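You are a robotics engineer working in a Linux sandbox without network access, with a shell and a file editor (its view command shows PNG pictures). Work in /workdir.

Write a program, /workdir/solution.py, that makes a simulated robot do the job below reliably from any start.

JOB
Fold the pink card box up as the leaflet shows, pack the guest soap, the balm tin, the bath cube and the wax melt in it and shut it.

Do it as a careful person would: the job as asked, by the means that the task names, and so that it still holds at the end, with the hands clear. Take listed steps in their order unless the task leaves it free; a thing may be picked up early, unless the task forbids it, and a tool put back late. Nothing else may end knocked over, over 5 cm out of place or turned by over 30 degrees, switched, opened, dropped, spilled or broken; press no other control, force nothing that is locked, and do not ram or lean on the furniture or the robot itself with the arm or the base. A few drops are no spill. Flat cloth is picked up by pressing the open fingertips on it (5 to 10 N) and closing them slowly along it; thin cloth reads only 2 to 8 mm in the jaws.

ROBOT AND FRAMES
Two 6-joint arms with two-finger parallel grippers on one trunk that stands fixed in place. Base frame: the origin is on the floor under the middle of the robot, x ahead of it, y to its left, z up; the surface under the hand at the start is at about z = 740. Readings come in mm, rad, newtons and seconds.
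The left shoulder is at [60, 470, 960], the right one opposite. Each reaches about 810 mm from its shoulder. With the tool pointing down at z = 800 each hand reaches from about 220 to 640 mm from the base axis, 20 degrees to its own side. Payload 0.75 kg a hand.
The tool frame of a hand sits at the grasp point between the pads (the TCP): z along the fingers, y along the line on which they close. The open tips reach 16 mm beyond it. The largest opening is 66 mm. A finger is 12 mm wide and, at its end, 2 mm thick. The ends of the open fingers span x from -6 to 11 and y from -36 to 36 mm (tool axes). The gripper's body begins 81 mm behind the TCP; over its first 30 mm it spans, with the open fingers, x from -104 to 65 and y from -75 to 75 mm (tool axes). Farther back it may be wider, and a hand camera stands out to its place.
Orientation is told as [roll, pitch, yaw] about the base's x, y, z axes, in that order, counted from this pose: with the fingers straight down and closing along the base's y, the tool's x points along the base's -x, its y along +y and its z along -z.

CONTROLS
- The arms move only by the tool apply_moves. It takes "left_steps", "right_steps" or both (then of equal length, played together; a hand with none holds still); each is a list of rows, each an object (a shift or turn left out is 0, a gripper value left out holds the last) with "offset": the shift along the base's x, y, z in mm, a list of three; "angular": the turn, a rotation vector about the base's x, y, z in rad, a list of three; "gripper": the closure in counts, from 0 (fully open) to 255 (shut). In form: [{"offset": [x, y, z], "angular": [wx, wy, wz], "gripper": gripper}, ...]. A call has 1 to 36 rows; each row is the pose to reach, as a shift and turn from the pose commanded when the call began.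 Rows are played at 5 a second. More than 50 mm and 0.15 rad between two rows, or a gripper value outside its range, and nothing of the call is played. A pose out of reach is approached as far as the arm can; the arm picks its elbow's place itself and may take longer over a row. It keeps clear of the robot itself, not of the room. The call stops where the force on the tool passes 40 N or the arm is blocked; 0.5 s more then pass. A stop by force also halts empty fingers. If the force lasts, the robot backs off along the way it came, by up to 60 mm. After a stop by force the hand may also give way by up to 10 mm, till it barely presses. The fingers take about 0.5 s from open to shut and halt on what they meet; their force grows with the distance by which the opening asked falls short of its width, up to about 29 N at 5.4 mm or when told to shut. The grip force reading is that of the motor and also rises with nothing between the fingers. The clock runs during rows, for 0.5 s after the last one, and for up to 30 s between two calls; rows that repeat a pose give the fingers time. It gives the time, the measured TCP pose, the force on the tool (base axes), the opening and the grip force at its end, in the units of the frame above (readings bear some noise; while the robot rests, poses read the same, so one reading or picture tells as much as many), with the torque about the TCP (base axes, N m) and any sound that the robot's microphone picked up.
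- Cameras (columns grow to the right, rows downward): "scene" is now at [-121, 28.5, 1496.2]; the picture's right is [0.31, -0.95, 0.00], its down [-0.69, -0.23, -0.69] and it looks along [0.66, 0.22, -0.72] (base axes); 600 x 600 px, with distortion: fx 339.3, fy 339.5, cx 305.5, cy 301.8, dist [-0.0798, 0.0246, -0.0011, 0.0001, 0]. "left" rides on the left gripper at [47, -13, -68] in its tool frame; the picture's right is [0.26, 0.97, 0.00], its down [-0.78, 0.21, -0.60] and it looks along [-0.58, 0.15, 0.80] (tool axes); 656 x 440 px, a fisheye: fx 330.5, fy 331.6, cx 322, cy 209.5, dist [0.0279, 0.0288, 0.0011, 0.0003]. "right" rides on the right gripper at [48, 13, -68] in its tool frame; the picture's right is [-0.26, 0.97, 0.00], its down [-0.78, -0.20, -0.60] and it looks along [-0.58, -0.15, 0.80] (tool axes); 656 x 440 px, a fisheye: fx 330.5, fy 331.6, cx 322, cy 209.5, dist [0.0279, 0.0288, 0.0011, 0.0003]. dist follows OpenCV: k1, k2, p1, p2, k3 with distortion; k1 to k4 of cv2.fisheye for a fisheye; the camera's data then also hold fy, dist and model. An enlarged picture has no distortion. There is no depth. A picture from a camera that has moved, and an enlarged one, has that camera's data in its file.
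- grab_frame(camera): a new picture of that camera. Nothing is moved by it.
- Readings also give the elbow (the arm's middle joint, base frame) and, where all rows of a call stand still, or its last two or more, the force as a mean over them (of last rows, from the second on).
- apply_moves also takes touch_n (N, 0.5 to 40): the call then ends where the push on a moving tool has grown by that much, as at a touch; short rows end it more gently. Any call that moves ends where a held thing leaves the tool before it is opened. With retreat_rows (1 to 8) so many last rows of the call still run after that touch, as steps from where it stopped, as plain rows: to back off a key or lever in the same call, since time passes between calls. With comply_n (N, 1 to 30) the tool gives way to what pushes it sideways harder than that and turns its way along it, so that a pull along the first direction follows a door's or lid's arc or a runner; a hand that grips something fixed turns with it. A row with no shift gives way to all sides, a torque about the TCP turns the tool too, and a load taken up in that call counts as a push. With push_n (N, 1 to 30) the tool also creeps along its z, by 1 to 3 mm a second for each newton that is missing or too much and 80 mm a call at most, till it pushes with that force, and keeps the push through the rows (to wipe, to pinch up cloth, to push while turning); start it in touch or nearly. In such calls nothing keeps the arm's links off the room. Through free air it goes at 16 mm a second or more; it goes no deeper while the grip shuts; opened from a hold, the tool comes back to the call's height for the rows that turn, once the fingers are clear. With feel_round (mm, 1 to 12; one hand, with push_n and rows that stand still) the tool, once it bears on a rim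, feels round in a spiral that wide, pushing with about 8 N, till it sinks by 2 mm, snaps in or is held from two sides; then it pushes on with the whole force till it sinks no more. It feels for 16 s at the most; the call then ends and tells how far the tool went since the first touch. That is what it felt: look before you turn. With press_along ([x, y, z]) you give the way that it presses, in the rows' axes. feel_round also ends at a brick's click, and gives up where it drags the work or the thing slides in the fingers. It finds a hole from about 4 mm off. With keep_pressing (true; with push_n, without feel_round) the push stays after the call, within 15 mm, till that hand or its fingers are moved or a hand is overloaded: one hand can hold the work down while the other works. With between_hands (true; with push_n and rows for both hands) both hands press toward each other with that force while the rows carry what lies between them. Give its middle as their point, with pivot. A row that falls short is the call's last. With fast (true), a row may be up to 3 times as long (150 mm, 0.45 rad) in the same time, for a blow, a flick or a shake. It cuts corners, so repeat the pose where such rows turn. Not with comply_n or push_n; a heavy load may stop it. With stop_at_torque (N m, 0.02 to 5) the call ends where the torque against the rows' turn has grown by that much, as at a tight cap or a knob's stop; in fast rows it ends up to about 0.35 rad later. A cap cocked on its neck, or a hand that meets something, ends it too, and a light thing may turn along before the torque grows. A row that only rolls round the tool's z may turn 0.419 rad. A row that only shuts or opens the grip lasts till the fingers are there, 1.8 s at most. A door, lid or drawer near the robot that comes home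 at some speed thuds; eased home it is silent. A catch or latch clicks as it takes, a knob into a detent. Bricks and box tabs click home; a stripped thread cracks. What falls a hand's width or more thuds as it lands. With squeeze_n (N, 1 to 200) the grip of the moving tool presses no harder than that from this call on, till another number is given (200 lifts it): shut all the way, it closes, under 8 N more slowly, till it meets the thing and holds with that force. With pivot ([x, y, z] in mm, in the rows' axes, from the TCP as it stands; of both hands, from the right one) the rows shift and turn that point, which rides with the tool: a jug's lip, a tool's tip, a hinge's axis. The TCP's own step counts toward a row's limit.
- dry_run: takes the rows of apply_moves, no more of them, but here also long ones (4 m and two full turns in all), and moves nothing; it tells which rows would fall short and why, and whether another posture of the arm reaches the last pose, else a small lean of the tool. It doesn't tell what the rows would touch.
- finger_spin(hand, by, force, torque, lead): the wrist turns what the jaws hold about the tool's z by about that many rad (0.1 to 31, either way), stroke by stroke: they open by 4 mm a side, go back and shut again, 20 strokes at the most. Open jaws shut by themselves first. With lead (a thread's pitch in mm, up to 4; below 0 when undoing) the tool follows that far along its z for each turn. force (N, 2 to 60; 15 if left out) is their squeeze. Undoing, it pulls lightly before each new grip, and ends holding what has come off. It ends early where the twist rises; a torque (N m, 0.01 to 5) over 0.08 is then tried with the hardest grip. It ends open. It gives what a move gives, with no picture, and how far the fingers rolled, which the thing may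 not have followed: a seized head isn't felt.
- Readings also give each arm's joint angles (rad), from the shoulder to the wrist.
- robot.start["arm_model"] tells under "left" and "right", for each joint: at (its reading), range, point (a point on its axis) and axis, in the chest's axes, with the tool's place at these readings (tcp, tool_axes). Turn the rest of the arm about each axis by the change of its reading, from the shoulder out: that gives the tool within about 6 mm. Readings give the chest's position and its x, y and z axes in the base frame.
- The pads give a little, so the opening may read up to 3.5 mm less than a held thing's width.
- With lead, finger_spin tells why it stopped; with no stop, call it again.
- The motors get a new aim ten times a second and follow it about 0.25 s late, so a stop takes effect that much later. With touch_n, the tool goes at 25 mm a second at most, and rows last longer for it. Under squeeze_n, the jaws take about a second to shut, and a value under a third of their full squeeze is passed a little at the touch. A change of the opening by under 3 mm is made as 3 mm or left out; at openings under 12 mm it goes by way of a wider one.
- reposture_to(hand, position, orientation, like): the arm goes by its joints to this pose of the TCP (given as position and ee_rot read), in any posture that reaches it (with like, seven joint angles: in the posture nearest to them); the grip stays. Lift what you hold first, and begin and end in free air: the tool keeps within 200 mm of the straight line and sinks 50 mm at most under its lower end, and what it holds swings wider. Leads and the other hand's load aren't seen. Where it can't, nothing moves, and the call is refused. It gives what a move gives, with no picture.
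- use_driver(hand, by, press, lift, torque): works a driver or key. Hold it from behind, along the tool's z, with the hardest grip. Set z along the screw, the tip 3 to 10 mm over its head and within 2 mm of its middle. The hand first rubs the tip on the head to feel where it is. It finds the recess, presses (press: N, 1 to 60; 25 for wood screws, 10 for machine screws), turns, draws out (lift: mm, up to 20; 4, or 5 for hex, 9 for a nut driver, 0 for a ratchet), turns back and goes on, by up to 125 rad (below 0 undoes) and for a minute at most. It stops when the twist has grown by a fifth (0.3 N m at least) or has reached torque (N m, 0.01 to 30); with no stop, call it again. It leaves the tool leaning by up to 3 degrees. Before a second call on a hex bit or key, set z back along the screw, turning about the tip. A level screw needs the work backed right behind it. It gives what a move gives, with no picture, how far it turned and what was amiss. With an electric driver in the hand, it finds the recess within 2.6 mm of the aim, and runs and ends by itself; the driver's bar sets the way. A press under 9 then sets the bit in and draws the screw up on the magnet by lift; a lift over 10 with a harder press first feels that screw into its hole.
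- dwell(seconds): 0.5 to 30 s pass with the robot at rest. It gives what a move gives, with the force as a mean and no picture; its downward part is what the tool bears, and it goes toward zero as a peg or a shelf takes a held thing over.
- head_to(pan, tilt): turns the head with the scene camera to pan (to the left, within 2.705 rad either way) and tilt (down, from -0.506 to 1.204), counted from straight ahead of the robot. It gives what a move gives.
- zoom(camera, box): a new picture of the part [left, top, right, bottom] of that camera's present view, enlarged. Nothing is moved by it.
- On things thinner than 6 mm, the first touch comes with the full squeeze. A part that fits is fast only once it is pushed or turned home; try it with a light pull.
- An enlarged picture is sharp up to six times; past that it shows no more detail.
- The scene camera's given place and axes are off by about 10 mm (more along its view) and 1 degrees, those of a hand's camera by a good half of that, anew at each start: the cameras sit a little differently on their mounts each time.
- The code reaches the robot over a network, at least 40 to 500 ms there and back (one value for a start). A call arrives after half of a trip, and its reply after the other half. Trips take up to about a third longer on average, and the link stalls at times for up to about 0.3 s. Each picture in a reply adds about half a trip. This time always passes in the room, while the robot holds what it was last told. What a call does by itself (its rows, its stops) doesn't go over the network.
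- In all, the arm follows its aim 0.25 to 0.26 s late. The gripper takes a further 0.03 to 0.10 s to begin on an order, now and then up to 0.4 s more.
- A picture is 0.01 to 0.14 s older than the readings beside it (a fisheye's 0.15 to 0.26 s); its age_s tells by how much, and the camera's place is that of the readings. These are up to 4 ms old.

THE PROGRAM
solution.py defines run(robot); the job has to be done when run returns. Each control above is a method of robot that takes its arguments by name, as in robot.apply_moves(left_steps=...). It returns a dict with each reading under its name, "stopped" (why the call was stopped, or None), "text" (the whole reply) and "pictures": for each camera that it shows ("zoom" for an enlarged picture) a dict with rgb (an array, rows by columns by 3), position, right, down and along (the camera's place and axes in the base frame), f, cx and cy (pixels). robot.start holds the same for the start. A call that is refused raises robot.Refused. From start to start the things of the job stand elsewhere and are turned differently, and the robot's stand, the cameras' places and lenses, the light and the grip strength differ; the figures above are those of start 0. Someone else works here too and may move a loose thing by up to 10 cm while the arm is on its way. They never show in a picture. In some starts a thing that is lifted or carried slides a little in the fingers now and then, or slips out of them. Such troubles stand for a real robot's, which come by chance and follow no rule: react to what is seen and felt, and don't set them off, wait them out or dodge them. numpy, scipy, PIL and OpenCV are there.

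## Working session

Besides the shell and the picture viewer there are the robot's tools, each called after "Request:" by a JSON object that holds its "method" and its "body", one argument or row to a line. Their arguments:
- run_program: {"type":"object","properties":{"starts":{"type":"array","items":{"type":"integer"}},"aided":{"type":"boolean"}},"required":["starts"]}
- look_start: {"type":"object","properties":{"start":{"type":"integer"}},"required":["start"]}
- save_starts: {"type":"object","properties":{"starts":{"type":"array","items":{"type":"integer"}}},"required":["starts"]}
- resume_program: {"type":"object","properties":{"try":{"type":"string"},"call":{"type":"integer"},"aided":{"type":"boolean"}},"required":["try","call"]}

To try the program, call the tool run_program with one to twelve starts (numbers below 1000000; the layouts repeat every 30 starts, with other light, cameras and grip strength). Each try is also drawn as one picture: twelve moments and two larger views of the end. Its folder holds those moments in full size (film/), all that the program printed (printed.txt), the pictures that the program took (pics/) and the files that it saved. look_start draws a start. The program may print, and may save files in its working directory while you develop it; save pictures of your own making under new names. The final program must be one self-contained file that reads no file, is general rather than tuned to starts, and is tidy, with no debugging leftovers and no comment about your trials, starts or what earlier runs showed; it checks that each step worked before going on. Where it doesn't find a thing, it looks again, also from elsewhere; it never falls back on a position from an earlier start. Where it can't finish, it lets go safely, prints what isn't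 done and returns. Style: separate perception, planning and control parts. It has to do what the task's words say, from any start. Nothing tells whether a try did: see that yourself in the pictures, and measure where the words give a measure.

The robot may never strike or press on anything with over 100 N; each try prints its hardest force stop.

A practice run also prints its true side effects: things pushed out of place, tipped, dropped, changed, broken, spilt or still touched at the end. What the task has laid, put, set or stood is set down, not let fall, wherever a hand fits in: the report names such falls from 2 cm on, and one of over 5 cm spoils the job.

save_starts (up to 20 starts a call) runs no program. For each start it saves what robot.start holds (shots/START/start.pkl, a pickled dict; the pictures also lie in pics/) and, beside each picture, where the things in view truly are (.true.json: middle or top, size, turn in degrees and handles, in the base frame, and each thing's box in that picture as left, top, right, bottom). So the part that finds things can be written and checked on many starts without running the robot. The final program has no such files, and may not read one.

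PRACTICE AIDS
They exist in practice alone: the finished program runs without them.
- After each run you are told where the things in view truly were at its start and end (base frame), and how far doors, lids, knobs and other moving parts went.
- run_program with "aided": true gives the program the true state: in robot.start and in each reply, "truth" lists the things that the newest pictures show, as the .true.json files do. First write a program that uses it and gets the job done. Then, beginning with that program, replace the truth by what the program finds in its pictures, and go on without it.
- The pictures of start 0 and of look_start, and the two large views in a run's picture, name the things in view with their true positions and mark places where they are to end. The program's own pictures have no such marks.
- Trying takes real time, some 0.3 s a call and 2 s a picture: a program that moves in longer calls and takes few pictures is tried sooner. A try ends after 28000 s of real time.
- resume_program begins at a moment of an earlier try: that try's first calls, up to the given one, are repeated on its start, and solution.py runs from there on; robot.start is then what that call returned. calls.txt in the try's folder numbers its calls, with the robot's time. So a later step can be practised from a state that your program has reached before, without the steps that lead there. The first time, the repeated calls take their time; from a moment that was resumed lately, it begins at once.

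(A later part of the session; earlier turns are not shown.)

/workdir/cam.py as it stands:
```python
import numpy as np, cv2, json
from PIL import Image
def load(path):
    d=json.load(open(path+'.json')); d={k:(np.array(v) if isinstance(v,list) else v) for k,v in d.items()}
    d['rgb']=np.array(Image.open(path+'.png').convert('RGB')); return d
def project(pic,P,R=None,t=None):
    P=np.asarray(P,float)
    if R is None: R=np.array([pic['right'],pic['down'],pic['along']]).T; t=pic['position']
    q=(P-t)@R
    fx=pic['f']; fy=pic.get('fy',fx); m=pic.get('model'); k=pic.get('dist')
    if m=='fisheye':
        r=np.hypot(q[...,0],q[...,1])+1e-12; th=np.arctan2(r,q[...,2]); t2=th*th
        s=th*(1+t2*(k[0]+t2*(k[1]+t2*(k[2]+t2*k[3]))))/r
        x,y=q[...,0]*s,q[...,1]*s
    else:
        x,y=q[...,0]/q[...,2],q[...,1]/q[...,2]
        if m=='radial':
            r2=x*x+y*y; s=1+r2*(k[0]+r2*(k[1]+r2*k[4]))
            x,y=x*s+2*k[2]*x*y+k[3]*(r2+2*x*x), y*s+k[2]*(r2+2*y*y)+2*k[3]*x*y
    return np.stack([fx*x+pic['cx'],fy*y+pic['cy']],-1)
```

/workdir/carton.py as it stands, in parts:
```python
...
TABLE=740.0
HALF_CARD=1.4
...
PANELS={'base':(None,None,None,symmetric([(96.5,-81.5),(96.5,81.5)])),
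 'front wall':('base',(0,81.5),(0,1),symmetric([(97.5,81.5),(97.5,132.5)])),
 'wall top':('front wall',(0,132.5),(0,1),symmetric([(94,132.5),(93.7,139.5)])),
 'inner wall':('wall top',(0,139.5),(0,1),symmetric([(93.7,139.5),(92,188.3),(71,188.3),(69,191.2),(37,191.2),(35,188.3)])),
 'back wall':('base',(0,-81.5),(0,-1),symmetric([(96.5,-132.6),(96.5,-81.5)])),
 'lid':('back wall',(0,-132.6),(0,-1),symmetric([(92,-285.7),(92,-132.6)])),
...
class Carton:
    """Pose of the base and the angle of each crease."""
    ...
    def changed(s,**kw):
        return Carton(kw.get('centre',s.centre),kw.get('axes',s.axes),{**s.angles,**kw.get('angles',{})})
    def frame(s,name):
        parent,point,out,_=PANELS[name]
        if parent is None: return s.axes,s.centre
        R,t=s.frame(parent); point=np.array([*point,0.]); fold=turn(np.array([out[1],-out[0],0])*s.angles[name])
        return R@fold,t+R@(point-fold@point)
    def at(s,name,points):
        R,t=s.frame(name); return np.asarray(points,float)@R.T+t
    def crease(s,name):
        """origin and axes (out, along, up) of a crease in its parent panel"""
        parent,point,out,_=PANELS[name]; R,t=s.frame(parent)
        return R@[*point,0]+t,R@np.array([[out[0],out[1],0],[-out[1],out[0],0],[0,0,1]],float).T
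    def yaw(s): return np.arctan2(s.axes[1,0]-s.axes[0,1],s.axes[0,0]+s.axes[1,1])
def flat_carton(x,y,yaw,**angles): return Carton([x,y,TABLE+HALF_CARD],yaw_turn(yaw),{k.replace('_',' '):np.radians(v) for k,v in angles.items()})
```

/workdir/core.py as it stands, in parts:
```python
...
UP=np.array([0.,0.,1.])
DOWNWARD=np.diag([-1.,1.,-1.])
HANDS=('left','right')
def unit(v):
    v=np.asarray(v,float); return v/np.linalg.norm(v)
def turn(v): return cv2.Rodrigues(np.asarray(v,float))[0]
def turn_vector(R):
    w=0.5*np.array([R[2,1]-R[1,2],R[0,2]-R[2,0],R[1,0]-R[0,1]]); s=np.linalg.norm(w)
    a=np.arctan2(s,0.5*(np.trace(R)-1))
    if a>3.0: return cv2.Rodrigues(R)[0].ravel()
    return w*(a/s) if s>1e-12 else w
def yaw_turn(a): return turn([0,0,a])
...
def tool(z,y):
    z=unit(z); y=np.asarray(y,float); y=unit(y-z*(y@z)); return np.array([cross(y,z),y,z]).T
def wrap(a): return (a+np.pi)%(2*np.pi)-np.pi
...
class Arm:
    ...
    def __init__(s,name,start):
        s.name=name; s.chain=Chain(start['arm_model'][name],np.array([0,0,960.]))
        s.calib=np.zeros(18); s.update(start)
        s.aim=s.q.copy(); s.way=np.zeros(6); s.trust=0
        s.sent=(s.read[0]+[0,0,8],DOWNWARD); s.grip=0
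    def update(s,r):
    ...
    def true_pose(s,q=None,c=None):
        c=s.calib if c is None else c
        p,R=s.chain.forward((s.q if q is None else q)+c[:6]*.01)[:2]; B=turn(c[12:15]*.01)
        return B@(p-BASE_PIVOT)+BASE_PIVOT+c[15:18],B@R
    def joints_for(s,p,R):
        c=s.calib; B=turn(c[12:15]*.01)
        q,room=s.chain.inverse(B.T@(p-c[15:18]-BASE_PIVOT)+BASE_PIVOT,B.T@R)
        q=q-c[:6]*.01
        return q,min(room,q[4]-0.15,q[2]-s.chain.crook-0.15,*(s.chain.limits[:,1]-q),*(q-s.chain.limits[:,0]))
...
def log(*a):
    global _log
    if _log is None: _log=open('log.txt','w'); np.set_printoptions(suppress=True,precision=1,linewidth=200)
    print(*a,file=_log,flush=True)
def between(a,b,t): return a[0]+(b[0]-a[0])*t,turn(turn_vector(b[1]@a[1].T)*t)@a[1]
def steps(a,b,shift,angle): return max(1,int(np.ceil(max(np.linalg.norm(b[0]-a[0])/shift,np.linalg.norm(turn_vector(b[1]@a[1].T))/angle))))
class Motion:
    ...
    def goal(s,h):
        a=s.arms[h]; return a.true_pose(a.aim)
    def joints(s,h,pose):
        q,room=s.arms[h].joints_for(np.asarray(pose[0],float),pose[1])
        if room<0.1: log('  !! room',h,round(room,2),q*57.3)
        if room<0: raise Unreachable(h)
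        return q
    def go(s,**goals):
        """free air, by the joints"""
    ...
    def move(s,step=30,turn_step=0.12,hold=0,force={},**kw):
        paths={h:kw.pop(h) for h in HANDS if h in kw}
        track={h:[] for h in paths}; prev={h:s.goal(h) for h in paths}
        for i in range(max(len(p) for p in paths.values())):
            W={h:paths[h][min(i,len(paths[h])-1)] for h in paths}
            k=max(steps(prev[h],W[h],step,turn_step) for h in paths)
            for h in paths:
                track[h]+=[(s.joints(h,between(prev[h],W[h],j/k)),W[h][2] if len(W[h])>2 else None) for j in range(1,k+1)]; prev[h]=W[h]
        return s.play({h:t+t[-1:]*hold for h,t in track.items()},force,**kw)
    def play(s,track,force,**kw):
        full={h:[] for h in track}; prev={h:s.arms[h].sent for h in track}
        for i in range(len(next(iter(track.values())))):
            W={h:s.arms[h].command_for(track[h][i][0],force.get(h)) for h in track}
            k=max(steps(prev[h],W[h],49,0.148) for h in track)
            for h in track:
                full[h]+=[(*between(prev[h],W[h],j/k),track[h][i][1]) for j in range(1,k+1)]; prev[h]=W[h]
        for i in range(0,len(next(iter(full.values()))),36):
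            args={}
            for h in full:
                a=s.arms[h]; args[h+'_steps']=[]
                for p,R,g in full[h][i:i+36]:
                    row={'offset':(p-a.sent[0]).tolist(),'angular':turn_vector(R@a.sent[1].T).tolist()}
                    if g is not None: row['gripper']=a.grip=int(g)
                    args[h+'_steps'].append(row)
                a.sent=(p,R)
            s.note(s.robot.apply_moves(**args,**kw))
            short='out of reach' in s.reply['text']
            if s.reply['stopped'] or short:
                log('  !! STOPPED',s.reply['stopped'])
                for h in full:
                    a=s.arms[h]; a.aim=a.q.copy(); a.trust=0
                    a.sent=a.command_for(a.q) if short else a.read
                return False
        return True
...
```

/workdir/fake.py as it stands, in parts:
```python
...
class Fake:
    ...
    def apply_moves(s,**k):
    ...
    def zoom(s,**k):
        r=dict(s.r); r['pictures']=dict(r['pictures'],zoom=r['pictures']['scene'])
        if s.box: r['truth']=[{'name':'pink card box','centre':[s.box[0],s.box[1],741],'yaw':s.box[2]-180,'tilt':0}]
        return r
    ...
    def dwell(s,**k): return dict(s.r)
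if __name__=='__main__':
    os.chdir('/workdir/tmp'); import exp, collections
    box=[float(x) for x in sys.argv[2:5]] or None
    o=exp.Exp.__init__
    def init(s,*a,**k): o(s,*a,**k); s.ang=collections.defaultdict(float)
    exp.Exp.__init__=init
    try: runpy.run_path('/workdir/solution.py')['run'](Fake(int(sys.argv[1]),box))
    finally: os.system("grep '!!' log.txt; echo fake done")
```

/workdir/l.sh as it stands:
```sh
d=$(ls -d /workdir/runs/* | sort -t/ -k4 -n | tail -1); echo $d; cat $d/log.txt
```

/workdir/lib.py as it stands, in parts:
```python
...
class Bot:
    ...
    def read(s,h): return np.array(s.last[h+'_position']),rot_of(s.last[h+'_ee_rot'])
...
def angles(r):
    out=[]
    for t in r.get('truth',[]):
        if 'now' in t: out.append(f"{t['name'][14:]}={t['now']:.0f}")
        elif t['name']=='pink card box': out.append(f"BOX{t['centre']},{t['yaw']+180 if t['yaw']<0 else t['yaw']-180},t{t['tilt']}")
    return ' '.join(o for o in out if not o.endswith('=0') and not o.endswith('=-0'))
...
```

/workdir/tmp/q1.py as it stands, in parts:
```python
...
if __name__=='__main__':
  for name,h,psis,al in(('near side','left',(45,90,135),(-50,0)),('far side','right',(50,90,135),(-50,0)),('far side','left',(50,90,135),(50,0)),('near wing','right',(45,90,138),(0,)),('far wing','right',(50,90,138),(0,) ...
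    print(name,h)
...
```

```bash
cd /workdir; python3 - <<'E'
s=open('core.py').read()
s=s.replace("if g is not None: row['gripper']=a.grip=int(g)","if g is not None: a.opening=g; row['gripper']=int(round(255*(1-g/OPEN)))")
s=s.replace("s.sent=(s.read[0]+[0,0,8],DOWNWARD); s.grip=0","s.sent=(s.read[0]+[0,0,8],DOWNWARD); s.opening=OPEN")
s=s.replace("HANDS=('left','right')","HANDS=('left','right')\nOPEN=66.\nrad=np.radians")
s=s.replace("""        a=s.arms[h]; return a.true_pose(a.aim)""","""        a=s.arms[h]; return (*a.true_pose(a.aim),a.opening)""")
s=s.replace("""                track[h]+=[(s.joints(h,between(prev[h],W[h],j/k)),W[h][2] if len(W[h])>2 else None) for j in range(1,k+1)]; prev[h]=W[h]""",
"""                track[h]+=[(s.joints(h,between(prev[h],W[h],j/k)),prev[h][2]+(W[h][2]-prev[h][2])*j/k) for j in range(1,k+1)]; prev[h]=W[h]""")
s=s.replace("k=max(steps(prev[h],W[h],step,turn_step) for h in paths)","k=max(steps(prev[h],W[h],step,turn_step) for h in paths)")
open('core.py','w').write(s)
E
cat > plan.py <<'E'
from carton import *
from scipy.spatial import cKDTree
TIP=16.0
PAD_MIDDLE=2.0
PLATE_X,PLATE_Z=177.0,850.0
def box_points(x,y,z,gap=14):
    grid=np.stack(np.meshgrid(*[np.linspace(a,b,int((b-a)/gap)+2) for a,b in (x,y,z)],indexing='ij'),-1)
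    shell=np.ones(grid.shape[:3],bool); shell[1:-1,1:-1,1:-1]=False
    return grid[shell]
BODY=np.vstack([box_points(*b) for b in (((-22,20),(-77,77),(-102,-77)),((-43,12),(-22,22),(-150,-90)),((-120,-62),(-25,25),(-145,-98)),((38,65),(-15,15),(-97,-60)),((-43,25),(-36,36),(-215,-145)))])
FINGER=np.array([(x,y,TIP-66*t) for t in np.linspace(0,1.35,12) for x in np.linspace(-5-25*min(t,1),7+20*min(t,1),3) for y in (6.5*min(t,1),2+25*min(t,1))])
def hand_points(pose,skip=0):
    p,R,opening=pose; finger=FINGER[FINGER[:,2]<=TIP-skip]+[0,opening/2,0]
    return np.vstack([finger,finger*[1,-1,1],BODY])@R.T+p
def panel_points(carton,names,gap=7):
    points=[]
    for name in names:
        outline=np.array(PANELS[name][3],np.float32); low,high=outline.min(0),outline.max(0)
        xs,ys=(np.linspace(a,b,int((b-a)/gap)+2) for a,b in zip(low,high))
        points.append(carton.at(name,[(x,y,0) for x in xs for y in ys if cv2.pointPolygonTest(outline,(float(x),float(y)),True)>-0.1]))
    return np.vstack(points)
def swept(stroke): return np.vstack([hand_points(pose) for pose in stroke])
def leaning(lean,azimuth,yaw):
    """Tool axes with the wrist leaning toward the azimuth."""
    return turn(lean*np.array([-np.sin(azimuth),np.cos(azimuth),0]))@yaw_turn(yaw)@DOWNWARD
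def fingertip_at(point,R,opening=0,finger=0):
    return point-R@[PAD_MIDDLE,finger*opening/2,TIP],R,opening
def touching(point,R,normal=UP):
    """The shut fingertips rest on a surface at this point."""
    corner=min(([x,y,TIP] for x in (-6,10) for y in (-2,2)),key=lambda c:R@c@normal)
    p=point-R@[PAD_MIDDLE,0,TIP]
    return p+normal*((point-p-R@corner)@normal),R,0
def shifted(pose,by,opening=None): return pose[0]+by,pose[1],pose[2] if opening is None else opening
def carried(pose,old,new):
    """The pose that goes along with a carton that is moved."""
    R=new.axes@old.axes.T
    return new.centre+R@(pose[0]-old.centre),R@pose[1],pose[2]
class Planner:
    def __init__(s,arms): s.arms=arms; s.fixed=np.zeros((0,3))
    def margin(s,hand,stroke,tree,floor=-np.inf):
        arm=s.arms[hand]; joints=[arm.joints_for(*pose[:2]) for pose in stroke]
        worst=min(30,150*min(room for _,room in joints))
        if len(stroke)>1 and np.abs(np.diff([q for q,_ in joints],axis=0)).max()>2: return -100
        for pose in stroke:
            if worst<=floor: break
            P=hand_points(pose,skip=20)
            plate=np.maximum(PLATE_X-P[:,0],0)*0+np.maximum(P[:,0]-PLATE_X,P[:,2]-PLATE_Z)
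            worst=min(worst,plate.min()+5,2.5*(P[-len(BODY):,2].min()-TABLE-3))
            if tree: worst=min(worst,1.5*(tree.query(P,distance_upper_bound=40)[0].min()-4))
        return worst
    def best(s,hand,options,make,avoid=(),cost=lambda *o:0):
        """The option whose stroke keeps farthest from joint limits and obstacles."""
        points=np.vstack([s.fixed,*avoid]); tree=cKDTree(points) if len(points) else None
        top,chosen=-np.inf,None
        for option in sorted(options,key=lambda o:cost(*o)):
            price=cost(*option); score=s.margin(hand,make(*option),tree,top+price)-price
            if score>top: top,chosen=score,option
        log('  plan',hand,np.round(chosen,2).tolist(),'margin %.0f'%(top+cost(*chosen)))
        return chosen
    def press(s,hand,spots,avoid=(),also=lambda pose:[]):
        """A pose for the shut fingertips on one of the spots."""
        side=np.pi/2*(1 if hand=='left' else -1)
        options=[(i,rad(lean),side+rad(off),rad(roll)) for i in range(len(spots)) for lean in (0,20,30,38) for off in ((0,) if lean==0 else (-60,-30,0,30,60)) for roll in (0,90,180,270)]
        pose=lambda i,lean,azimuth,roll:touching(spots[i],leaning(lean,azimuth,azimuth+roll))
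        return pose(*s.best(hand,options,lambda *o:[pose(*o),shifted(pose(*o),70*UP),*also(pose(*o))],avoid,lambda i,lean,*_:2*i+5*lean))
class Fork:
    """The jaws take a panel by its faces and turn it about its crease."""
    def __init__(s,name,width,along,start,lean,flip,depth=32):
        s.name,s.width,s.along,s.start,s.lean,s.flip,s.depth=name,width,along,start,lean,flip,depth
    def pose(s,carton,angle,opening=0,out=0,up=0,across=0):
        origin,A=carton.crease(s.name); u=A@[np.cos(angle),0,np.sin(angle)]; m=A@[-np.sin(angle),0,np.cos(angle)]
        R=tool(-np.cos(s.lean)*u-np.sin(s.lean)*A[:,1],s.flip*m)
        return fingertip_at(origin+A@[out,s.along,up]+(s.width-s.depth)*u+across*m,R,opening)
    def approach(s,carton):
        drop=s.width*np.tan(s.start/2); under=dict(opening=OPEN,across=OPEN/2-drop-4)
        clear=s.depth*np.cos(s.start)+8
        return [s.pose(carton,s.start,out=clear,up=45-drop,**under),s.pose(carton,s.start,out=clear,up=-drop,**under),s.pose(carton,s.start,up=-drop,**under),s.pose(carton,s.start,up=-drop)]
    def arc(s,carton,first,last):
        return [s.pose(carton,a,up=1) for a in np.linspace(first,last,int(abs(last-first)/rad(12))+2)]
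E
cat > dev.py <<'E'
# dev only: call counting, checkpoints, truth-based eyes
import pickle,os,glob
from plan import *
from cam import project
NAMES={'right side':'near side','left side':'far side','right front ear':'near front ear','left front ear':'far front ear','right back ear':'near back ear','left back ear':'far back ear','right lid wing':'near wing','left lid wing':'far wing','lid flap':'flap'}
PIVOT={'near wing':(-92.1,-209.3),'far wing':(92.1,-209.3)}
class Counted:
    def __init__(s,robot,n=0): s.robot=robot; s.n=n; s.start=robot.start; s.Refused=robot.Refused
    def __getattr__(s,k):
        f=getattr(s.robot,k)
        def g(**kw): s.n+=1; return f(**kw)
        return g
def from_truth(truth,old):
    ang=dict(old.angles); P=[];Q=[]
    T={NAMES.get(t['name'][14:],t['name'][14:]):t for t in truth if t['name'].startswith('pink card box')}
    for k,t in T.items():
        if 'now' in t: ang[k]=rad(t['now'])
    c=Carton([0,0,0],np.eye(3),ang)
    for k,t in T.items():
        if k=='': P.append([0,0,0]); Q.append(t['centre'])
        elif 'pivot' in t and (PANELS[k][0]=='base' or PANELS[k][0] in T): P.append(c.at(PANELS[k][0],[*PIVOT.get(k,PANELS[k][1]),0])); Q.append(t['pivot'])
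    if len(P)<4: return old.changed(angles=ang)
    P=np.array(P,float);Q=np.array(Q,float); U,_,V=np.linalg.svd((Q-Q.mean(0)).T@(P-P.mean(0))); R=U@np.diag([1,1,np.linalg.det(U@V)])@V
    t=Q.mean(0)-R@P.mean(0)
    if t[2]<741.9 and R[2,2]>.9999: t[2]=741.4; R=yaw_turn(Carton(t,R).yaw())
    return Carton(t,R,ang)
def show(c):
    return f"({c.centre[0]:.0f},{c.centre[1]:.0f},{c.centre[2]-741.4:.0f}) th{np.degrees(c.yaw()):.1f} tilt({np.degrees(c.axes[2,0]):.0f},{np.degrees(c.axes[2,1]):.0f}) "+' '.join(f"{''.join(w[0] for w in k.split()) if ' ' in k else k}={np.degrees(v):.0f}" for k,v in c.angles.items() if abs(v)>.015)
class TruthEyes:
    def __init__(s,robot): s.scene={k:v for k,v in robot.start['pictures']['scene'].items() if k!='rgb'}
    def look(s,robot,old):
        u,v=project(s.scene,old.at('base',[0,-60,20])); r=robot.zoom(camera='scene',box=[int(u-125),int(v-125),int(u+125),int(v+125)])
        if 'truth' not in r: return old
        s.truth=r['truth']; c=from_truth(r['truth'],old); log('   ',robot.n,show(c)); return c
E
cat > job.py <<'E'
from dev import *
PARK={'left':(np.array([330,330,930.]),leaning(rad(15),np.pi/2,0)),'right':(np.array([330,-450,930.]),leaning(rad(15),-np.pi/2,0))}
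WIDTH={'side':51.2,'wing':43.5,'flap':41.9,'wall':48.8}
class Job:
    def __init__(s,robot):
        s.robot=robot; s.motion=Motion(robot); s.arms=s.motion.arms; s.plan=Planner(s.arms); s.eyes=TruthEyes(robot)
        s.carton=from_truth(robot.start.get('truth',[]),flat_carton(493,-20,rad(9)))
    def look(s,**expected):
        s.carton=s.eyes.look(s.robot,s.carton.changed(**expected)); return s.carton
    def tip(s,hand,finger=0):
        p,R=s.arms[hand].true_pose(); return p+R@[PAD_MIDDLE,finger*s.arms[hand].width/2,TIP]
    def lag(s,hand): log('    lag',hand[0],s.carton.axes.T@(s.arms[hand].true_pose()[0]-s.motion.goal(hand)[0]),np.degrees(s.carton.axes.T@turn_vector(s.arms[hand].true_pose()[1]@s.motion.goal(hand)[1].T)),'w',s.arms[hand].width)
    def travel(s,**goals):
        """Through free air, over the top of the carton, to these poses."""
        top=max(panel_points(s.carton,PANELS,40)[:,2].max()+35,820)
        def raised(pose): return shifted(pose,max(0,top-hand_points(pose)[:,2].min())*UP)
        low={h:[raised(s.motion.goal(h))] for h in goals if hand_points(s.motion.goal(h))[:,2].min()<top-5}
        if low: s.motion.move(**low)
        s.motion.go(**{h:raised(g) for h,g in goals.items()})
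        low={h:[g] for h,g in goals.items() if hand_points(g)[:,2].min()<top}
        if low: s.motion.move(**low)
    def park(s,*hands): s.travel(**{h:(*PARK[h],s.arms[h].opening) for h in hands})
    def hold(s,hand,pose,force):
        s.travel(**{hand:shifted(pose,25*UP)})
        s.motion.move(**{hand:[pose]},step=12)
        s.motion.move(**{hand:[pose]},force={hand:-force*UP})
    def drag(s,goal):
        for _ in range(3):
            c=s.carton
            if np.linalg.norm(c.centre-goal.centre)<12 and abs(wrap(c.yaw()-goal.yaw()))<rad(3): return
            spots={'left':(-30,45,HALF_CARD),'right':(0,-210,HALF_CARD)}
            poses={h:s.plan.press(h,[c.at('base',spot)],also=lambda pose:[carried(pose,c,goal)]) for h,spot in spots.items()}
            s.travel(**{h:shifted(p,25*UP) for h,p in poses.items()})
            s.motion.move(**{h:[p] for h,p in poses.items()},step=12)
            s.motion.move(**{h:[p] for h,p in poses.items()},force={h:-6*UP for h in HANDS})
            ends={h:carried(p,c,goal) for h,p in poses.items()}
            s.motion.move(**{h:[p] for h,p in ends.items()},step=10,force={h:-6*UP+3*unit(ends[h][0]-poses[h][0]) for h in HANDS})
            for h in HANDS: s.lag(h)
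            s.motion.move(**{h:[shifted(p,40*UP)] for h,p in ends.items()})
            s.carton=goal; s.park(*HANDS); s.look()
    def raise_lid(s):
        c=s.carton; inward=c.axes[:,1]
        def edge(t):
            bent=c.changed(angles={'back wall':rad(15)*np.tanh(t/rad(17)),'lid':t,'flap':rad(2)*np.tanh(t/rad(10))})
            return bent.at('flap',[0,-327.6,-HALF_CARD]),bent.frame('lid')[0][:,1]
        def stroke(lean,flip):
            R=tool(c.axes@[np.sin(lean),np.sin(rad(10)),-np.cos(lean)],flip*inward)
            return [fingertip_at(edge(t)[0],R,OPEN,-flip) for t in rad([0,1,2,4,7,10,14,18,22,26,30,34,38,42])]
        path=stroke(*s.plan.best('right',[(0,1),(0,-1)],stroke))
        s.hold('left',s.plan.press('left',[c.at('base',[x,-60,HALF_CARD]) for x in (0,-30)],avoid=[swept(path[::4])]),16); s.lag('left')
        s.travel(right=shifted(path[0],20*UP-9*inward))
        s.motion.move(right=[shifted(path[0],-9*inward)],step=8,force={'right':-2*UP}); s.lag('right')
        s.motion.move(right=[path[0]],step=4,force={'right':7*inward-1*UP}); s.lag('right')
        for a,b in ((1,4),(4,7),(7,10),(10,14)):
            s.motion.move(right=path[a:b],step=12,force={'right':7*edge(rad(a*2.5))[1]}); s.lag('right'); s.look()
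        s.motion.move(right=path[:5:-1]+[shifted(path[5],-30*inward)],step=20)
        s.park(*HANDS); s.look()
    def stages(s):
        return [('drag',lambda:(s.park(*HANDS),s.look(),s.drag(flat_carton(425,-65,rad(-5))))),('lid',s.raise_lid)]
def run(robot,first=None,last=None,src=None):
    robot=Counted(robot)
    if src:
        job=pickle.load(open(src if src[0]=='/' else glob.glob(f'/workdir/runs/{src}*/ck_{first}.pkl')[0],'rb')); robot.n=job.n; job.robot=job.motion.robot=robot
    else:
        job=Job(robot)
        for h,x in pickle.load(open('/workdir/tmp/cal_0.pkl','rb')).items(): job.arms[h].calib=x
    on=first is None
    for name,f in job.stages()+[('end',None)]:
        on=on or name==first
        if not on: continue
        job.n=robot.n; job.robot=job.motion.robot=job.motion.reply=None; pickle.dump(job,open(f'ck_{name}.pkl','wb')); job.robot=job.motion.robot=robot
        log('==',name,'at call',robot.n)
        if name==last or f is None: break
        f()
E
cat > solution.py <<'E'
import sys; sys.path.insert(0,'/workdir')
import job
def run(robot): job.run(robot)
E
python3 - <<'E'
s=open('/workdir/fake.py').read()
s=s[:s.index("if __name__")]+'''if __name__=='__main__':
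    os.chdir('/workdir/tmp'); import job
    a=sys.argv[1:]+[None]*3; f=Fake(0); o=job.pickle.load
    if a[0]:
        src=job.glob.glob(f'/workdir/runs/{a[0]}*/ck_{a[1]}.pkl')[0]; j=o(open(src,'rb')); f.cmd={h:j.arms[h].sent for h in HANDS}
        for h in HANDS: f.apply_moves(**{h+'_steps':[{'offset':np.zeros(3),'angular':np.zeros(3)}]})
    try: job.run(f,a[1],a[2],a[0])
    finally: os.system("grep -E '!!|plan|==' log.txt; echo fake done")
'''
open('/workdir/fake.py','w').write(s)
E
python3 fake.py
```

```text
== drag at call 0
  plan left [0.0, 0.35, 1.57, 0.0] margin 30
  plan right [0.0, 0.0, -1.57, 0.0] margin 30
== lid at call 11
  plan right [0, 1] margin 30
  plan left [1.0, 0.66, 2.09, 3.14] margin 30
== end at call 31
fake done
```

Request:
{"method": "run_program", "body": {
  "starts": [0],
  "aided": true
}}

```text
start 0: the program ran to its end; ended at 73 s after 40 calls; force stops 0; side effects: none; picture: runs/027_start0/film.png
truly, at the start (base frame, mm): pink card box middle [493.0, -20.0, 741.0], turned -171.0 degrees; guest soap middle [393.0, 302.0, 757.0], turned -89.0 degrees; pink card box inside top [493.0, -22.0, 743.0], turned -171.0 degrees; balm tin middle [460.0, 276.0, 755.0], turned -93.0 degrees; bath cube middle [528.0, 303.0, 758.0], turned -100.0 degrees; wax melt middle [594.0, 279.0, 755.0], turned -87.0 degrees; pink card box right side middle [372.0, -40.0, 741.0], turned to 0.0 degrees (shut 90.0, open 0.0); pink card box right front ear middle [355.0, 67.0, 741.0], turned to -0.0 degrees (shut 90.0, open 0.0); pink card box right back ear middle [390.0, -145.0, 741.0], turned to 0.0 degrees (shut 90.0, open 0.0); pink card box front wall middle [476.0, 86.0, 741.0], turned to -0.0 degrees (shut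 90.0, open 0.0); pink card box back wall middle [510.0, -126.0, 741.0], turned to -0.0 degrees (shut 90.0, open 0.0); pink card box wall top middle [471.0, 114.0, 741.0], turned to -0.0 degrees (shut 90.0, open 0.0); treat tray middle [492.0, 281.0, 745.0], turned -93.0 degrees; pink card box inner wall middle [467.0, 142.0, 741.0], turned to -0.0 degrees (shut 90.0, open 0.0); pink card box right lid wing middle [417.0, -248.0, 741.0], turned to 0.0 degrees (shut 90.0, open 0.0); pink card box lid middle [527.0, -227.0, 741.0], turned to 0.0 degrees (shut 90.0, open 0.0)
truly, at the end (base frame, mm): pink card box middle [433.0, -56.0, 741.0], turned 177.0 degrees; guest soap middle [393.0, 302.0, 757.0], turned -89.0 degrees; pink card box inside top [433.0, -58.0, 743.0], turned 177.0 degrees; balm tin middle [460.0, 276.0, 755.0], turned -93.0 degrees; bath cube middle [528.0, 303.0, 758.0], turned -100.0 degrees; wax melt middle [594.0, 279.0, 755.0], turned -87.0 degrees; pink card box lid flap middle [415.0, -363.0, 742.0], turned to 0.8 degrees (shut 90.0, open 0.0); treat tray middle [492.0, 281.0, 745.0], turned -93.0 degrees; pink card box right lid wing middle [309.0, -262.0, 742.0], turned to 0.2 degrees (shut 90.0, open 0.0); pink card box lid middle [421.0, -265.0, 742.0], turned to -0.1 degrees (shut 90.0, open 0.0); pink card box inner wall middle [443.0, 108.0, 742.0], turned to -0.0 degrees (shut 90.0, open 0.0); pink card box left lid wing middle [532.0, -275.0, 742.0], turned to 0.2 degrees (shut 90.0, open 0.0); pink card box right front ear middle [318.0, 58.0, 742.0], turned to 0.0 degrees (shut 90.0, open 0.0); pink card box wall top middle [441.0, 80.0, 742.0], turned to -0.0 degrees (shut 90.0, open 0.0); pink card box right back ear middle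 [305.0, -156.0, 742.0], turned to 0.1 degrees (shut 90.0, open 0.0); pink card box front wall middle [440.0, 51.0, 742.0], turned to 0.1 degrees (shut 90.0, open 0.0)
truly, parts that move: pink card box right side turns from 90 (shut) to 0 (open) degrees: 0 at the start, 0 to 0.2 on the way, 0.2 at the end; pink card box right front ear turns from 90 (shut) to 0 (open) degrees: -0 at the start, -0 to -0 on the way, 0 at the end; pink card box right back ear turns from 90 (shut) to 0 (open) degrees: 0 at the start, 0 to 0.1 on the way, 0.1 at the end; pink card box front wall turns from 90 (shut) to 0 (open) degrees: -0 at the start, -0 to 0.1 on the way, 0.1 at the end; pink card box back wall turns from 90 (shut) to 0 (open) degrees: -0 at the start, -0 to 11.9 on the way, 0.1 at the end; pink card box wall top turns from 90 (shut) to 0 (open) degrees: -0 at the start, -0 to -0 on the way, -0 at the end; pink card box inner wall turns from 90 (shut) to 0 (open) degrees: -0 at the start, -0 to -0 on the way, -0 at the end; pink card box right lid wing turns from 90 (shut) to 0 (open) degrees: 0 at the start, 0 to 0.3 on the way, 0.2 at the end
```

```bash
cd /workdir; sh l.sh
```

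```text
/workdir/runs/027_start0
== drag at call 0
    2 (493,-20,0) th9.2 tilt(0,0) 
  plan left [0.0, 0.35, 1.57, 0.0] margin 30
  plan right [0.0, 0.0, -1.57, 0.0] margin 30
    lag l [10.8  5.8 -0.8] [-0.2 -0.4  1.1] w 0.0
    lag r [-0.1 -1.3 -0.7] [-0.   0.  -0.1] w 0.0
    11 (446,-55,0) th0.0 tilt(0,0) 
  plan left [0.0, 0.35, 1.57, 0.0] margin 30
  plan right [0.0, 0.0, -1.57, 0.0] margin 30
    lag l [ 7.1  5.5 -0.8] [-0.1 -0.   1. ] w 0.0
    lag r [ 0.3 -1.8 -0.7] [ 0.  -0.3 -0.2] w 0.0
    20 (435,-59,0) th-3.4 tilt(0,0) 
== lid at call 20
  plan right [0, 1] margin 30
  plan left [1.0, 0.66, 2.09, 3.14] margin 29
    lag l [-2.3 -2.3 -0.3] [-0.2 -0.2 -0.6] w 0.0
    lag r [-2.8 -0.5 -0.7] [0.  0.3 0.1] w 65.6
    lag r [ 0.3 -1.2 -0.1] [ 0.5  0.3 -1. ] w 66.0
    lag r [ 0.4  0.4 -1. ] [ 0.2  0.2 -0.7] w 66.0
    30 (435,-59,0) th-3.3 tilt(0,0) bw=4 lid=4
    lag r [ 0.4 -0.3 -0.5] [ 0.3  0.  -0.9] w 66.0
    32 (435,-59,0) th-3.3 tilt(0,0) bw=12 lid=12 flap=2
    lag r [-3.2  6.4 -2.3] [ 0.7  0.4 -0.2] w 65.6
    34 (435,-59,0) th-3.3 tilt(0,0) 
    lag r [-2.7  5.2 -5. ] [ 0.3  0.6 -0. ] w 65.6
    36 (435,-59,0) th-3.3 tilt(0,0) 
    40 (433,-56,0) th-3.5 tilt(0,0) 
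== end at call 40
```

```bash
cd /workdir; python3 - <<'E'
s=open('job.py').read()
a=s.index("    def raise_lid(s):"); b=s.index("    def stages")
s=s[:a]+'''    def raise_lid(s):
        c=s.carton; inward=c.axes[:,1]
        def edge(t,k):
            bent=c.changed(angles={'back wall':rad(k)*np.tanh(t/rad(k+1)),'lid':t,'flap':rad(2)*np.tanh(t/rad(10))})
            return bent.at('flap',[0,-327.6,-HALF_CARD]),bent.frame('lid')[0][:,1]
        def stroke(tilt,follow,k,push):
            out=[]
            for t in rad([0,1,2,4,7,10,14,18,22,26,30,34,38,42]):
                p,d=edge(t,k); a=rad(tilt)-follow*np.arcsin(-d[2]); R=tool(c.axes@[0,np.sin(a),-np.cos(a)],inward)
                out.append(fingertip_at(p+push*d*t,R,OPEN,-1))
            return out
        s.hold('left',s.plan.press('left',[c.at('base',[x,-60,HALF_CARD]) for x in (0,-30)]),18)
        for tilt,follow,k,push,F in TRIALS:
            path=stroke(tilt,follow,k,push); log('trial',tilt,follow,k,push,F)
            s.travel(right=shifted(path[0],20*UP-9*inward))
            s.motion.move(right=[shifted(path[0],-9*inward)],step=8,force={'right':-2*UP})
            s.motion.move(right=[path[0]],step=4,force={'right':F*inward-1*UP}); s.lag('right')
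            s.motion.move(right=path[1:],step=25,force={'right':F*inward}); s.lag('right'); s.look()
            s.motion.move(right=[shifted(path[-1],-70*inward)],step=20); s.look()
            if s.carton.angles['lid']>rad(4): break
            c=s.carton
        s.park(*HANDS); s.look()
'''+s[b:]
s=s.replace("class Job:","TRIALS=[(10,0,15,0,7),(10,0,12,10,10),(10,.6,12,10,10),(25,0,12,10,10),(25,.6,12,10,10),(4,0,12,10,10)]\nclass Job:")
open('job.py','w').write(s)
E
cat > sel.sh <<'E'
# sel.sh [SRC FIRST [LAST]] : write solution.py, dry-run it
cd /workdir
python3 - "$@" <<'P'
import sys
a=[x if x!='-' else None for x in sys.argv[1:]]+[None]*3
open('solution.py','w').write(f"import sys; sys.path.insert(0,'/workdir')\nimport job\ndef run(robot): job.run(robot,{a[1]!r},{a[2]!r},{a[0]!r})\n")
P
python3 fake.py "$@"
E
sed -i "s/a=sys.argv\[1:\]+\[None\]\*3/a=[x if x!='-' else None for x in sys.argv[1:]]+[None]*3/" fake.py; sh sel.sh 027 lid
```

```text
== lid at call 20
  plan left [1.0, 0.66, 2.09, 3.14] margin 29
== end at call 75
fake done
```

Request:
{"method": "resume_program", "body": {
  "try": "027_start0",
  "call": 20,
  "aided": true
}}

```text
start 0: the program ran to its end; ended at 66 s after 15 calls; force stops 0; side effects: none; picture: runs/028_start0/film.png
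truly, at the start (base frame, mm): pink card box middle [493.0, -20.0, 741.0], turned -171.0 degrees; guest soap middle [393.0, 302.0, 757.0], turned -89.0 degrees; pink card box inside top [493.0, -22.0, 743.0], turned -171.0 degrees; balm tin middle [460.0, 276.0, 755.0], turned -93.0 degrees; bath cube middle [528.0, 303.0, 758.0], turned -100.0 degrees; wax melt middle [594.0, 279.0, 755.0], turned -87.0 degrees; pink card box right side middle [372.0, -40.0, 741.0], turned to 0.0 degrees (shut 90.0, open 0.0); pink card box right front ear middle [355.0, 67.0, 741.0], turned to -0.0 degrees (shut 90.0, open 0.0); pink card box right back ear middle [390.0, -145.0, 741.0], turned to 0.0 degrees (shut 90.0, open 0.0); pink card box front wall middle [476.0, 86.0, 741.0], turned to -0.0 degrees (shut 90.0, open 0.0); pink card box back wall middle [510.0, -126.0, 741.0], turned to -0.0 degrees (shut 90.0, open 0.0); pink card box wall top middle [471.0, 114.0, 741.0], turned to -0.0 degrees (shut 90.0, open 0.0); treat tray middle [492.0, 281.0, 745.0], turned -93.0 degrees; pink card box inner wall middle [467.0, 142.0, 741.0], turned to -0.0 degrees (shut 90.0, open 0.0); pink card box right lid wing middle [417.0, -248.0, 741.0], turned to 0.0 degrees (shut 90.0, open 0.0); pink card box lid middle [527.0, -227.0, 741.0], turned to 0.0 degrees (shut 90.0, open 0.0)
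truly, at the end (base frame, mm): pink card box middle [433.0, -55.0, 742.0], turned 177.0 degrees; guest soap middle [393.0, 302.0, 757.0], turned -89.0 degrees; pink card box inside top [433.0, -57.0, 743.0], turned 177.0 degrees; balm tin middle [460.0, 276.0, 755.0], turned -93.0 degrees; bath cube middle [528.0, 303.0, 758.0], turned -100.0 degrees; wax melt middle [594.0, 279.0, 755.0], turned -87.0 degrees; pink card box lid flap middle [415.0, -359.0, 772.0], turned to 1.0 degrees (shut 90.0, open 0.0); treat tray middle [492.0, 281.0, 745.0], turned -93.0 degrees; pink card box right lid wing middle [309.0, -259.0, 755.0], turned to 0.3 degrees (shut 90.0, open 0.0); pink card box lid middle [420.0, -263.0, 755.0], turned to 9.9 degrees (shut 90.0, open 0.0); pink card box inner wall middle [443.0, 109.0, 742.0], turned to -0.0 degrees (shut 90.0, open 0.0); pink card box left lid wing middle [532.0, -273.0, 755.0], turned to 0.2 degrees (shut 90.0, open 0.0); pink card box right front ear middle [317.0, 60.0, 742.0], turned to 0.0 degrees (shut 90.0, open 0.0); pink card box wall top middle [441.0, 81.0, 742.0], turned to -0.0 degrees (shut 90.0, open 0.0); pink card box front wall middle [439.0, 52.0, 742.0], turned to 0.1 degrees (shut 90.0, open 0.0); pink card box right back ear middle [305.0, -154.0, 742.0], turned to 0.1 degrees (shut 90.0, open 0.0)
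truly, parts that move: pink card box right side turns from 90 (shut) to 0 (open) degrees: 0 at the start, 0 to 0.2 on the way, 0.2 at the end; pink card box right front ear turns from 90 (shut) to 0 (open) degrees: -0 at the start, -0 to -0 on the way, 0 at the end; pink card box right back ear turns from 90 (shut) to 0 (open) degrees: 0 at the start, 0 to 0.1 on the way, 0.1 at the end; pink card box front wall turns from 90 (shut) to 0 (open) degrees: -0 at the start, -0 to 0.1 on the way, 0.1 at the end; pink card box back wall turns from 90 (shut) to 0 (open) degrees: -0 at the start, -0 to 0.1 on the way, -0 at the end; pink card box wall top turns from 90 (shut) to 0 (open) degrees: -0 at the start, -0 to -0 on the way, -0 at the end; pink card box inner wall turns from 90 (shut) to 0 (open) degrees: -0 at the start, -0 to -0 on the way, -0 at the end; pink card box right lid wing turns from 90 (shut) to 0 (open) degrees: 0 at the start, 0 to 0.3 on the way, 0.3 at the end
```

```bash
cd /workdir; sh l.sh
```

```text
/workdir/runs/028_start0
== lid at call 20
  plan left [1.0, 0.66, 2.09, 3.14] margin 29
trial 10 0 15 0 7
    lag r [ 0.  -1.  -0.3] [ 0.5  0.2 -1. ] w 66.0
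    lag r [-1.9  7.9 -0.9] [ 1.2 -0.2  0.4] w 65.6
    30 (435,-59,0) th-3.3 tilt(0,0) lid=9
    32 (435,-59,0) th-3.4 tilt(0,0) lid=9 flap=1
    35 (433,-55,0) th-3.5 tilt(0,0) lid=10 flap=1
== end at call 35
```

```bash
cd /workdir; python3 - <<'E'
s=open('job.py').read()
a=s.index("    def raise_lid(s):"); b=s.index("def run(")
s=s[:a]+'''    def raise_lid(s):
        c=s.carton
        s.hold('left',s.plan.press('left',[c.at('base',[x,-60,HALF_CARD]) for x in (0,-30)]),18)
        for attempt in range(5):
            c=s.carton; inward=c.axes[:,1]; rest=c.angles['lid']
            if rest>rad(17): break
            height=c.at('flap',[0,-327.6,-HALF_CARD])[2]-TABLE
            tilt,depth=(rad(30),min(12,height-1)) if height>4 else (rad(10),0)
            R=tool(c.axes@[0,np.sin(tilt),-np.cos(tilt)],inward)
            def edge(t):
                bent=c.changed(angles={'back wall':rad(15)*np.tanh((t-rest)/rad(16)),'lid':t})
                return fingertip_at(bent.at('flap',[0,-327.6,-HALF_CARD])+depth*R[:,2],R,OPEN,-1)
            path=[edge(t) for t in rest+(rad(46)-rest)*np.linspace(0,1,14)**1.5]; out=-(9+depth)*inward
            s.travel(right=shifted(path[0],20*UP+out))
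            s.motion.move(right=[shifted(path[0],out)],step=8,force={'right':-2*UP*(depth==0)})
            push=(7 if depth==0 else 2)*inward
            s.motion.move(right=[path[0]],step=4,force={'right':push-UP*(depth==0)})
            s.motion.move(right=path[1:],step=25,force={'right':push})
            if depth: s.look()
            s.motion.move(right=path[-2:6:-1]+[shifted(path[7],-50*inward)],step=25); s.look()
        s.park(*HANDS); s.look()
    def level(s,c=None):
        c=c or s.carton; return c.changed(centre=[*c.centre[:2],TABLE+HALF_CARD],axes=yaw_turn(c.yaw()))
    def seesaw(s,left=0):
        """The right hand presses the raised lid down, which lifts the rest."""
        c=s.carton; spot=[0,-255,HALF_CARD]; flat=c.changed(angles={'lid':left})
        pose=s.plan.press('right',[flat.at('lid',spot)],avoid=[panel_points(c,['flap'])]); first=touching(c.at('lid',spot),pose[1])
        s.travel(right=shifted(first,15*UP)); s.motion.move(right=[first,pose],step=8,hold=1); s.lag('right')
    def take(s,hand,name,alongs,starts,last,station=None,avoid=(),depth=32):
        c=s.carton; level=s.level(); station=station or level; width=WIDTH[name.split()[-1]]
        def make(*o):
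            f=Fork(name,width,*o,depth); return f.approach(c)[:3]+[f.pose(level,f.start),f.pose(level,rad(85)),f.pose(station,rad(85)),f.pose(station,last)]
        options=[(al,rad(st),rad(lean),flip) for al in alongs for st in starts for lean in range(-35,36,7) for flip in (1,-1)]
        f=Fork(name,width,*s.plan.best(hand,options,make,avoid,lambda al,st,lean,flip:8*abs(lean)+20*st),depth)
        path=f.approach(c)
        s.travel(**{hand:path[0]}); s.motion.move(**{hand:path[1:3]},step=12); s.lag(hand); s.robot.grab_frame(camera=hand)
        s.motion.move(**{hand:[between(path[2],path[3],t)+(OPEN*(1-t),) for t in np.linspace(0,1,7)[1:]]},hold=1); s.lag(hand); s.robot.grab_frame(camera=hand)
        return f
    def fold(s,hand,f,last,station=None):
        level=s.level(); station=station or level; rest=0.6*(last-rad(20))
        s.motion.move(**{hand:f.arc(level,f.start,rad(85))+[f.pose(station,rad(85),up=1)]+f.arc(station,rad(85),last)},step=15,hold=1); s.lag(hand)
        s.carton=station; s.look()
        s.motion.move(**{hand:f.arc(station,last,rest)},step=20); s.look(angles={f.name:rest})
        return rest
    def let_go(s,hand):
        pose=s.motion.goal(hand); opened=shifted(pose,0,22)
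        s.motion.move(**{hand:[opened]},hold=1); s.motion.move(**{hand:[shifted(opened,-50*pose[1][:,2])]},step=20)
    def near_side(s):
        s.seesaw(); s.look(); station=flat_carton(385,-70,rad(-20)).changed(angles=s.carton.angles)
        s.fork=s.take('left','near side',(-50,-25),(45,52,58),rad(138),station,[hand_points(s.motion.goal('right'))]); s.look()
        s.park('right')
        s.rest=s.fold('left',s.fork,rad(138),station)
    def far_side(s):
        c=s.level(); angle=c.angles['near side']-rad(18)
        s.motion.move(left=[s.fork.pose(c,angle,up=1)],hold=1); s.look()
        f=s.take('right','far side',(-50,-25,0),(45,52,58),rad(138),avoid=[hand_points(s.motion.goal('left'))]); s.look()
        s.let_go('left'); s.park('left')
        s.fold('right',f,rad(138)); s.let_go('right'); s.park('right'); s.look()
    def stages(s):
        return [('drag',lambda:(s.park(*HANDS),s.look(),s.drag(flat_carton(425,-65,rad(-5))))),('lid',s.raise_lid),('near',s.near_side),('far',s.far_side)]
'''+s[b:]
s=s[:s.index("TRIALS=")]+s[s.index("class Job:"):]
open('job.py','w').write(s)
E
sh sel.sh 027 lid near
```

```text
== lid at call 20
  plan left [1.0, 0.66, 2.09, 3.14] margin 29
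== near at call 62
fake done
```

Request:
{"method": "resume_program", "body": {
  "try": "027_start0",
  "call": 20,
  "aided": true
}}

```text
start 0: the program ran to its end; ended at 116 s after 46 calls; force stops 0; side effects: none; picture: runs/029_start0/film.png
truly, at the start (base frame, mm): pink card box middle [493.0, -20.0, 741.0], turned -171.0 degrees; guest soap middle [393.0, 302.0, 757.0], turned -89.0 degrees; pink card box inside top [493.0, -22.0, 743.0], turned -171.0 degrees; balm tin middle [460.0, 276.0, 755.0], turned -93.0 degrees; bath cube middle [528.0, 303.0, 758.0], turned -100.0 degrees; wax melt middle [594.0, 279.0, 755.0], turned -87.0 degrees; pink card box right side middle [372.0, -40.0, 741.0], turned to 0.0 degrees (shut 90.0, open 0.0); pink card box right front ear middle [355.0, 67.0, 741.0], turned to -0.0 degrees (shut 90.0, open 0.0); pink card box right back ear middle [390.0, -145.0, 741.0], turned to 0.0 degrees (shut 90.0, open 0.0); pink card box front wall middle [476.0, 86.0, 741.0], turned to -0.0 degrees (shut 90.0, open 0.0); pink card box back wall middle [510.0, -126.0, 741.0], turned to -0.0 degrees (shut 90.0, open 0.0); pink card box wall top middle [471.0, 114.0, 741.0], turned to -0.0 degrees (shut 90.0, open 0.0); treat tray middle [492.0, 281.0, 745.0], turned -93.0 degrees; pink card box inner wall middle [467.0, 142.0, 741.0], turned to -0.0 degrees (shut 90.0, open 0.0); pink card box right lid wing middle [417.0, -248.0, 741.0], turned to 0.0 degrees (shut 90.0, open 0.0); pink card box lid middle [527.0, -227.0, 741.0], turned to 0.0 degrees (shut 90.0, open 0.0)
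truly, at the end (base frame, mm): pink card box middle [433.0, -56.0, 741.0], turned 177.0 degrees; guest soap middle [393.0, 302.0, 757.0], turned -89.0 degrees; pink card box inside top [433.0, -58.0, 743.0], turned 177.0 degrees; balm tin middle [460.0, 276.0, 755.0], turned -93.0 degrees; bath cube middle [528.0, 303.0, 758.0], turned -100.0 degrees; wax melt middle [594.0, 279.0, 755.0], turned -87.0 degrees; pink card box lid flap middle [415.0, -354.0, 794.0], turned to 1.3 degrees (shut 90.0, open 0.0); treat tray middle [492.0, 281.0, 745.0], turned -93.0 degrees; pink card box right lid wing middle [309.0, -258.0, 766.0], turned to 0.3 degrees (shut 90.0, open 0.0); pink card box lid middle [421.0, -262.0, 764.0], turned to 17.4 degrees (shut 90.0, open 0.0); pink card box inner wall middle [443.0, 108.0, 742.0], turned to -0.0 degrees (shut 90.0, open 0.0); pink card box left lid wing middle [532.0, -272.0, 766.0], turned to 0.2 degrees (shut 90.0, open 0.0); pink card box right front ear middle [318.0, 58.0, 742.0], turned to 0.0 degrees (shut 90.0, open 0.0); pink card box wall top middle [441.0, 80.0, 742.0], turned to -0.0 degrees (shut 90.0, open 0.0); pink card box right back ear middle [305.0, -155.0, 742.0], turned to 0.1 degrees (shut 90.0, open 0.0); pink card box front wall middle [440.0, 51.0, 742.0], turned to 0.1 degrees (shut 90.0, open 0.0)
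truly, parts that move: pink card box right side turns from 90 (shut) to 0 (open) degrees: 0 at the start, 0 to 0.2 on the way, 0.2 at the end; pink card box right front ear turns from 90 (shut) to 0 (open) degrees: -0 at the start, -0 to -0 on the way, 0 at the end; pink card box right back ear turns from 90 (shut) to 0 (open) degrees: 0 at the start, 0 to 0.1 on the way, 0.1 at the end; pink card box front wall turns from 90 (shut) to 0 (open) degrees: -0 at the start, -0 to 0.1 on the way, 0.1 at the end; pink card box back wall turns from 90 (shut) to 0 (open) degrees: -0 at the start, -0 to 15 on the way, 0 at the end; pink card box wall top turns from 90 (shut) to 0 (open) degrees: -0 at the start, -0 to -0 on the way, -0 at the end; pink card box inner wall turns from 90 (shut) to 0 (open) degrees: -0 at the start, -0 to -0 on the way, -0 at the end; pink card box right lid wing turns from 90 (shut) to 0 (open) degrees: 0 at the start, 0 to 0.3 on the way, 0.3 at the end
```

```bash
cd /workdir; sh l.sh; sh sel.sh 029 near
```

```text
/workdir/runs/029_start0
== lid at call 20
  plan left [1.0, 0.66, 2.09, 3.14] margin 29
    31 (435,-59,0) th-3.3 tilt(0,0) lid=7 flap=1
    37 (435,-59,0) th-3.3 tilt(0,0) bw=15 lid=45 flap=2
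    39 (435,-59,0) th-3.4 tilt(0,0) lid=13 flap=1
    45 (435,-59,0) th-3.3 tilt(0,0) bw=14 lid=46 flap=2
    47 (435,-59,0) th-3.3 tilt(0,0) lid=15 flap=1
    53 (435,-59,0) th-3.3 tilt(0,0) bw=13 lid=48 flap=2
    55 (435,-59,0) th-3.3 tilt(0,0) lid=16 flap=1
    61 (435,-59,0) th-3.3 tilt(0,0) bw=13 lid=47 flap=2
    63 (435,-59,0) th-3.3 tilt(0,0) lid=17 flap=1
    66 (433,-56,0) th-3.5 tilt(0,0) lid=17 flap=1
== near at call 66
== near at call 66
  plan right [0.0, 0.0, -1.57, 3.14] margin 2
  plan left [-50.0, 0.91, -0.37, 1.0] margin -42
  !! room left 0.08 [ 47.3  65.3  44.5  34.6  89.9 -67.1]
  !! room left -0.05 [ 46.5  72.6  31.8  37.1  99.1 -62.5]
fake doneTraceback (most recent call last):
  File "/workdir/fake.py", line 31, in <module>
    try: job.run(f,a[1],a[2],a[0])
         ~~~~~~~^^^^^^^^^^^^^^^^^^
  File "/workdir/job.py", line 115, in run
    f()
    ~^^
  File "/workdir/job.py", line 92, in near_side
    s.rest=s.fold('left',s.fork,rad(138),station)
           ~~~~~~^^^^^^^^^^^^^^^^^^^^^^^^^^^^^^^^
  File "/workdir/job.py", line 81, in fold
    s.motion.move(**{hand:f.arc(level,f.start,rad(85))+[f.pose(station,rad(85),up=1)]+f.arc(station,rad(85),last)},step=15,hold=1); s.lag(hand)
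    ~~~~~~~~~~~~~^^^^^^^^^^^^^^^^^^^^^^^^^^^^^^^^^^^^^^^^^^^^^^^^^^^^^^^^^^^^^^^^^^^^^^^^^^^^^^^^^^^^^^^^^^^^^^^^^^^^^^^^^^^^^^^^^
  File "/workdir/core.py", line 124, in move
    track[h]+=[(s.joints(h,between(prev[h],W[h],j/k)),prev[h][2]+(W[h][2]-prev[h][2])*j/k) for j in range(1,k+1)]; prev[h]=W[h]
                ~~~~~~~~^^^^^^^^^^^^^^^^^^^^^^^^^^^^^
  File "/workdir/core.py", line 106, in joints
    if room<0: raise Unreachable(h)
               ^^^^^^^^^^^^^^^^^^^^
core.Unreachable: left
```

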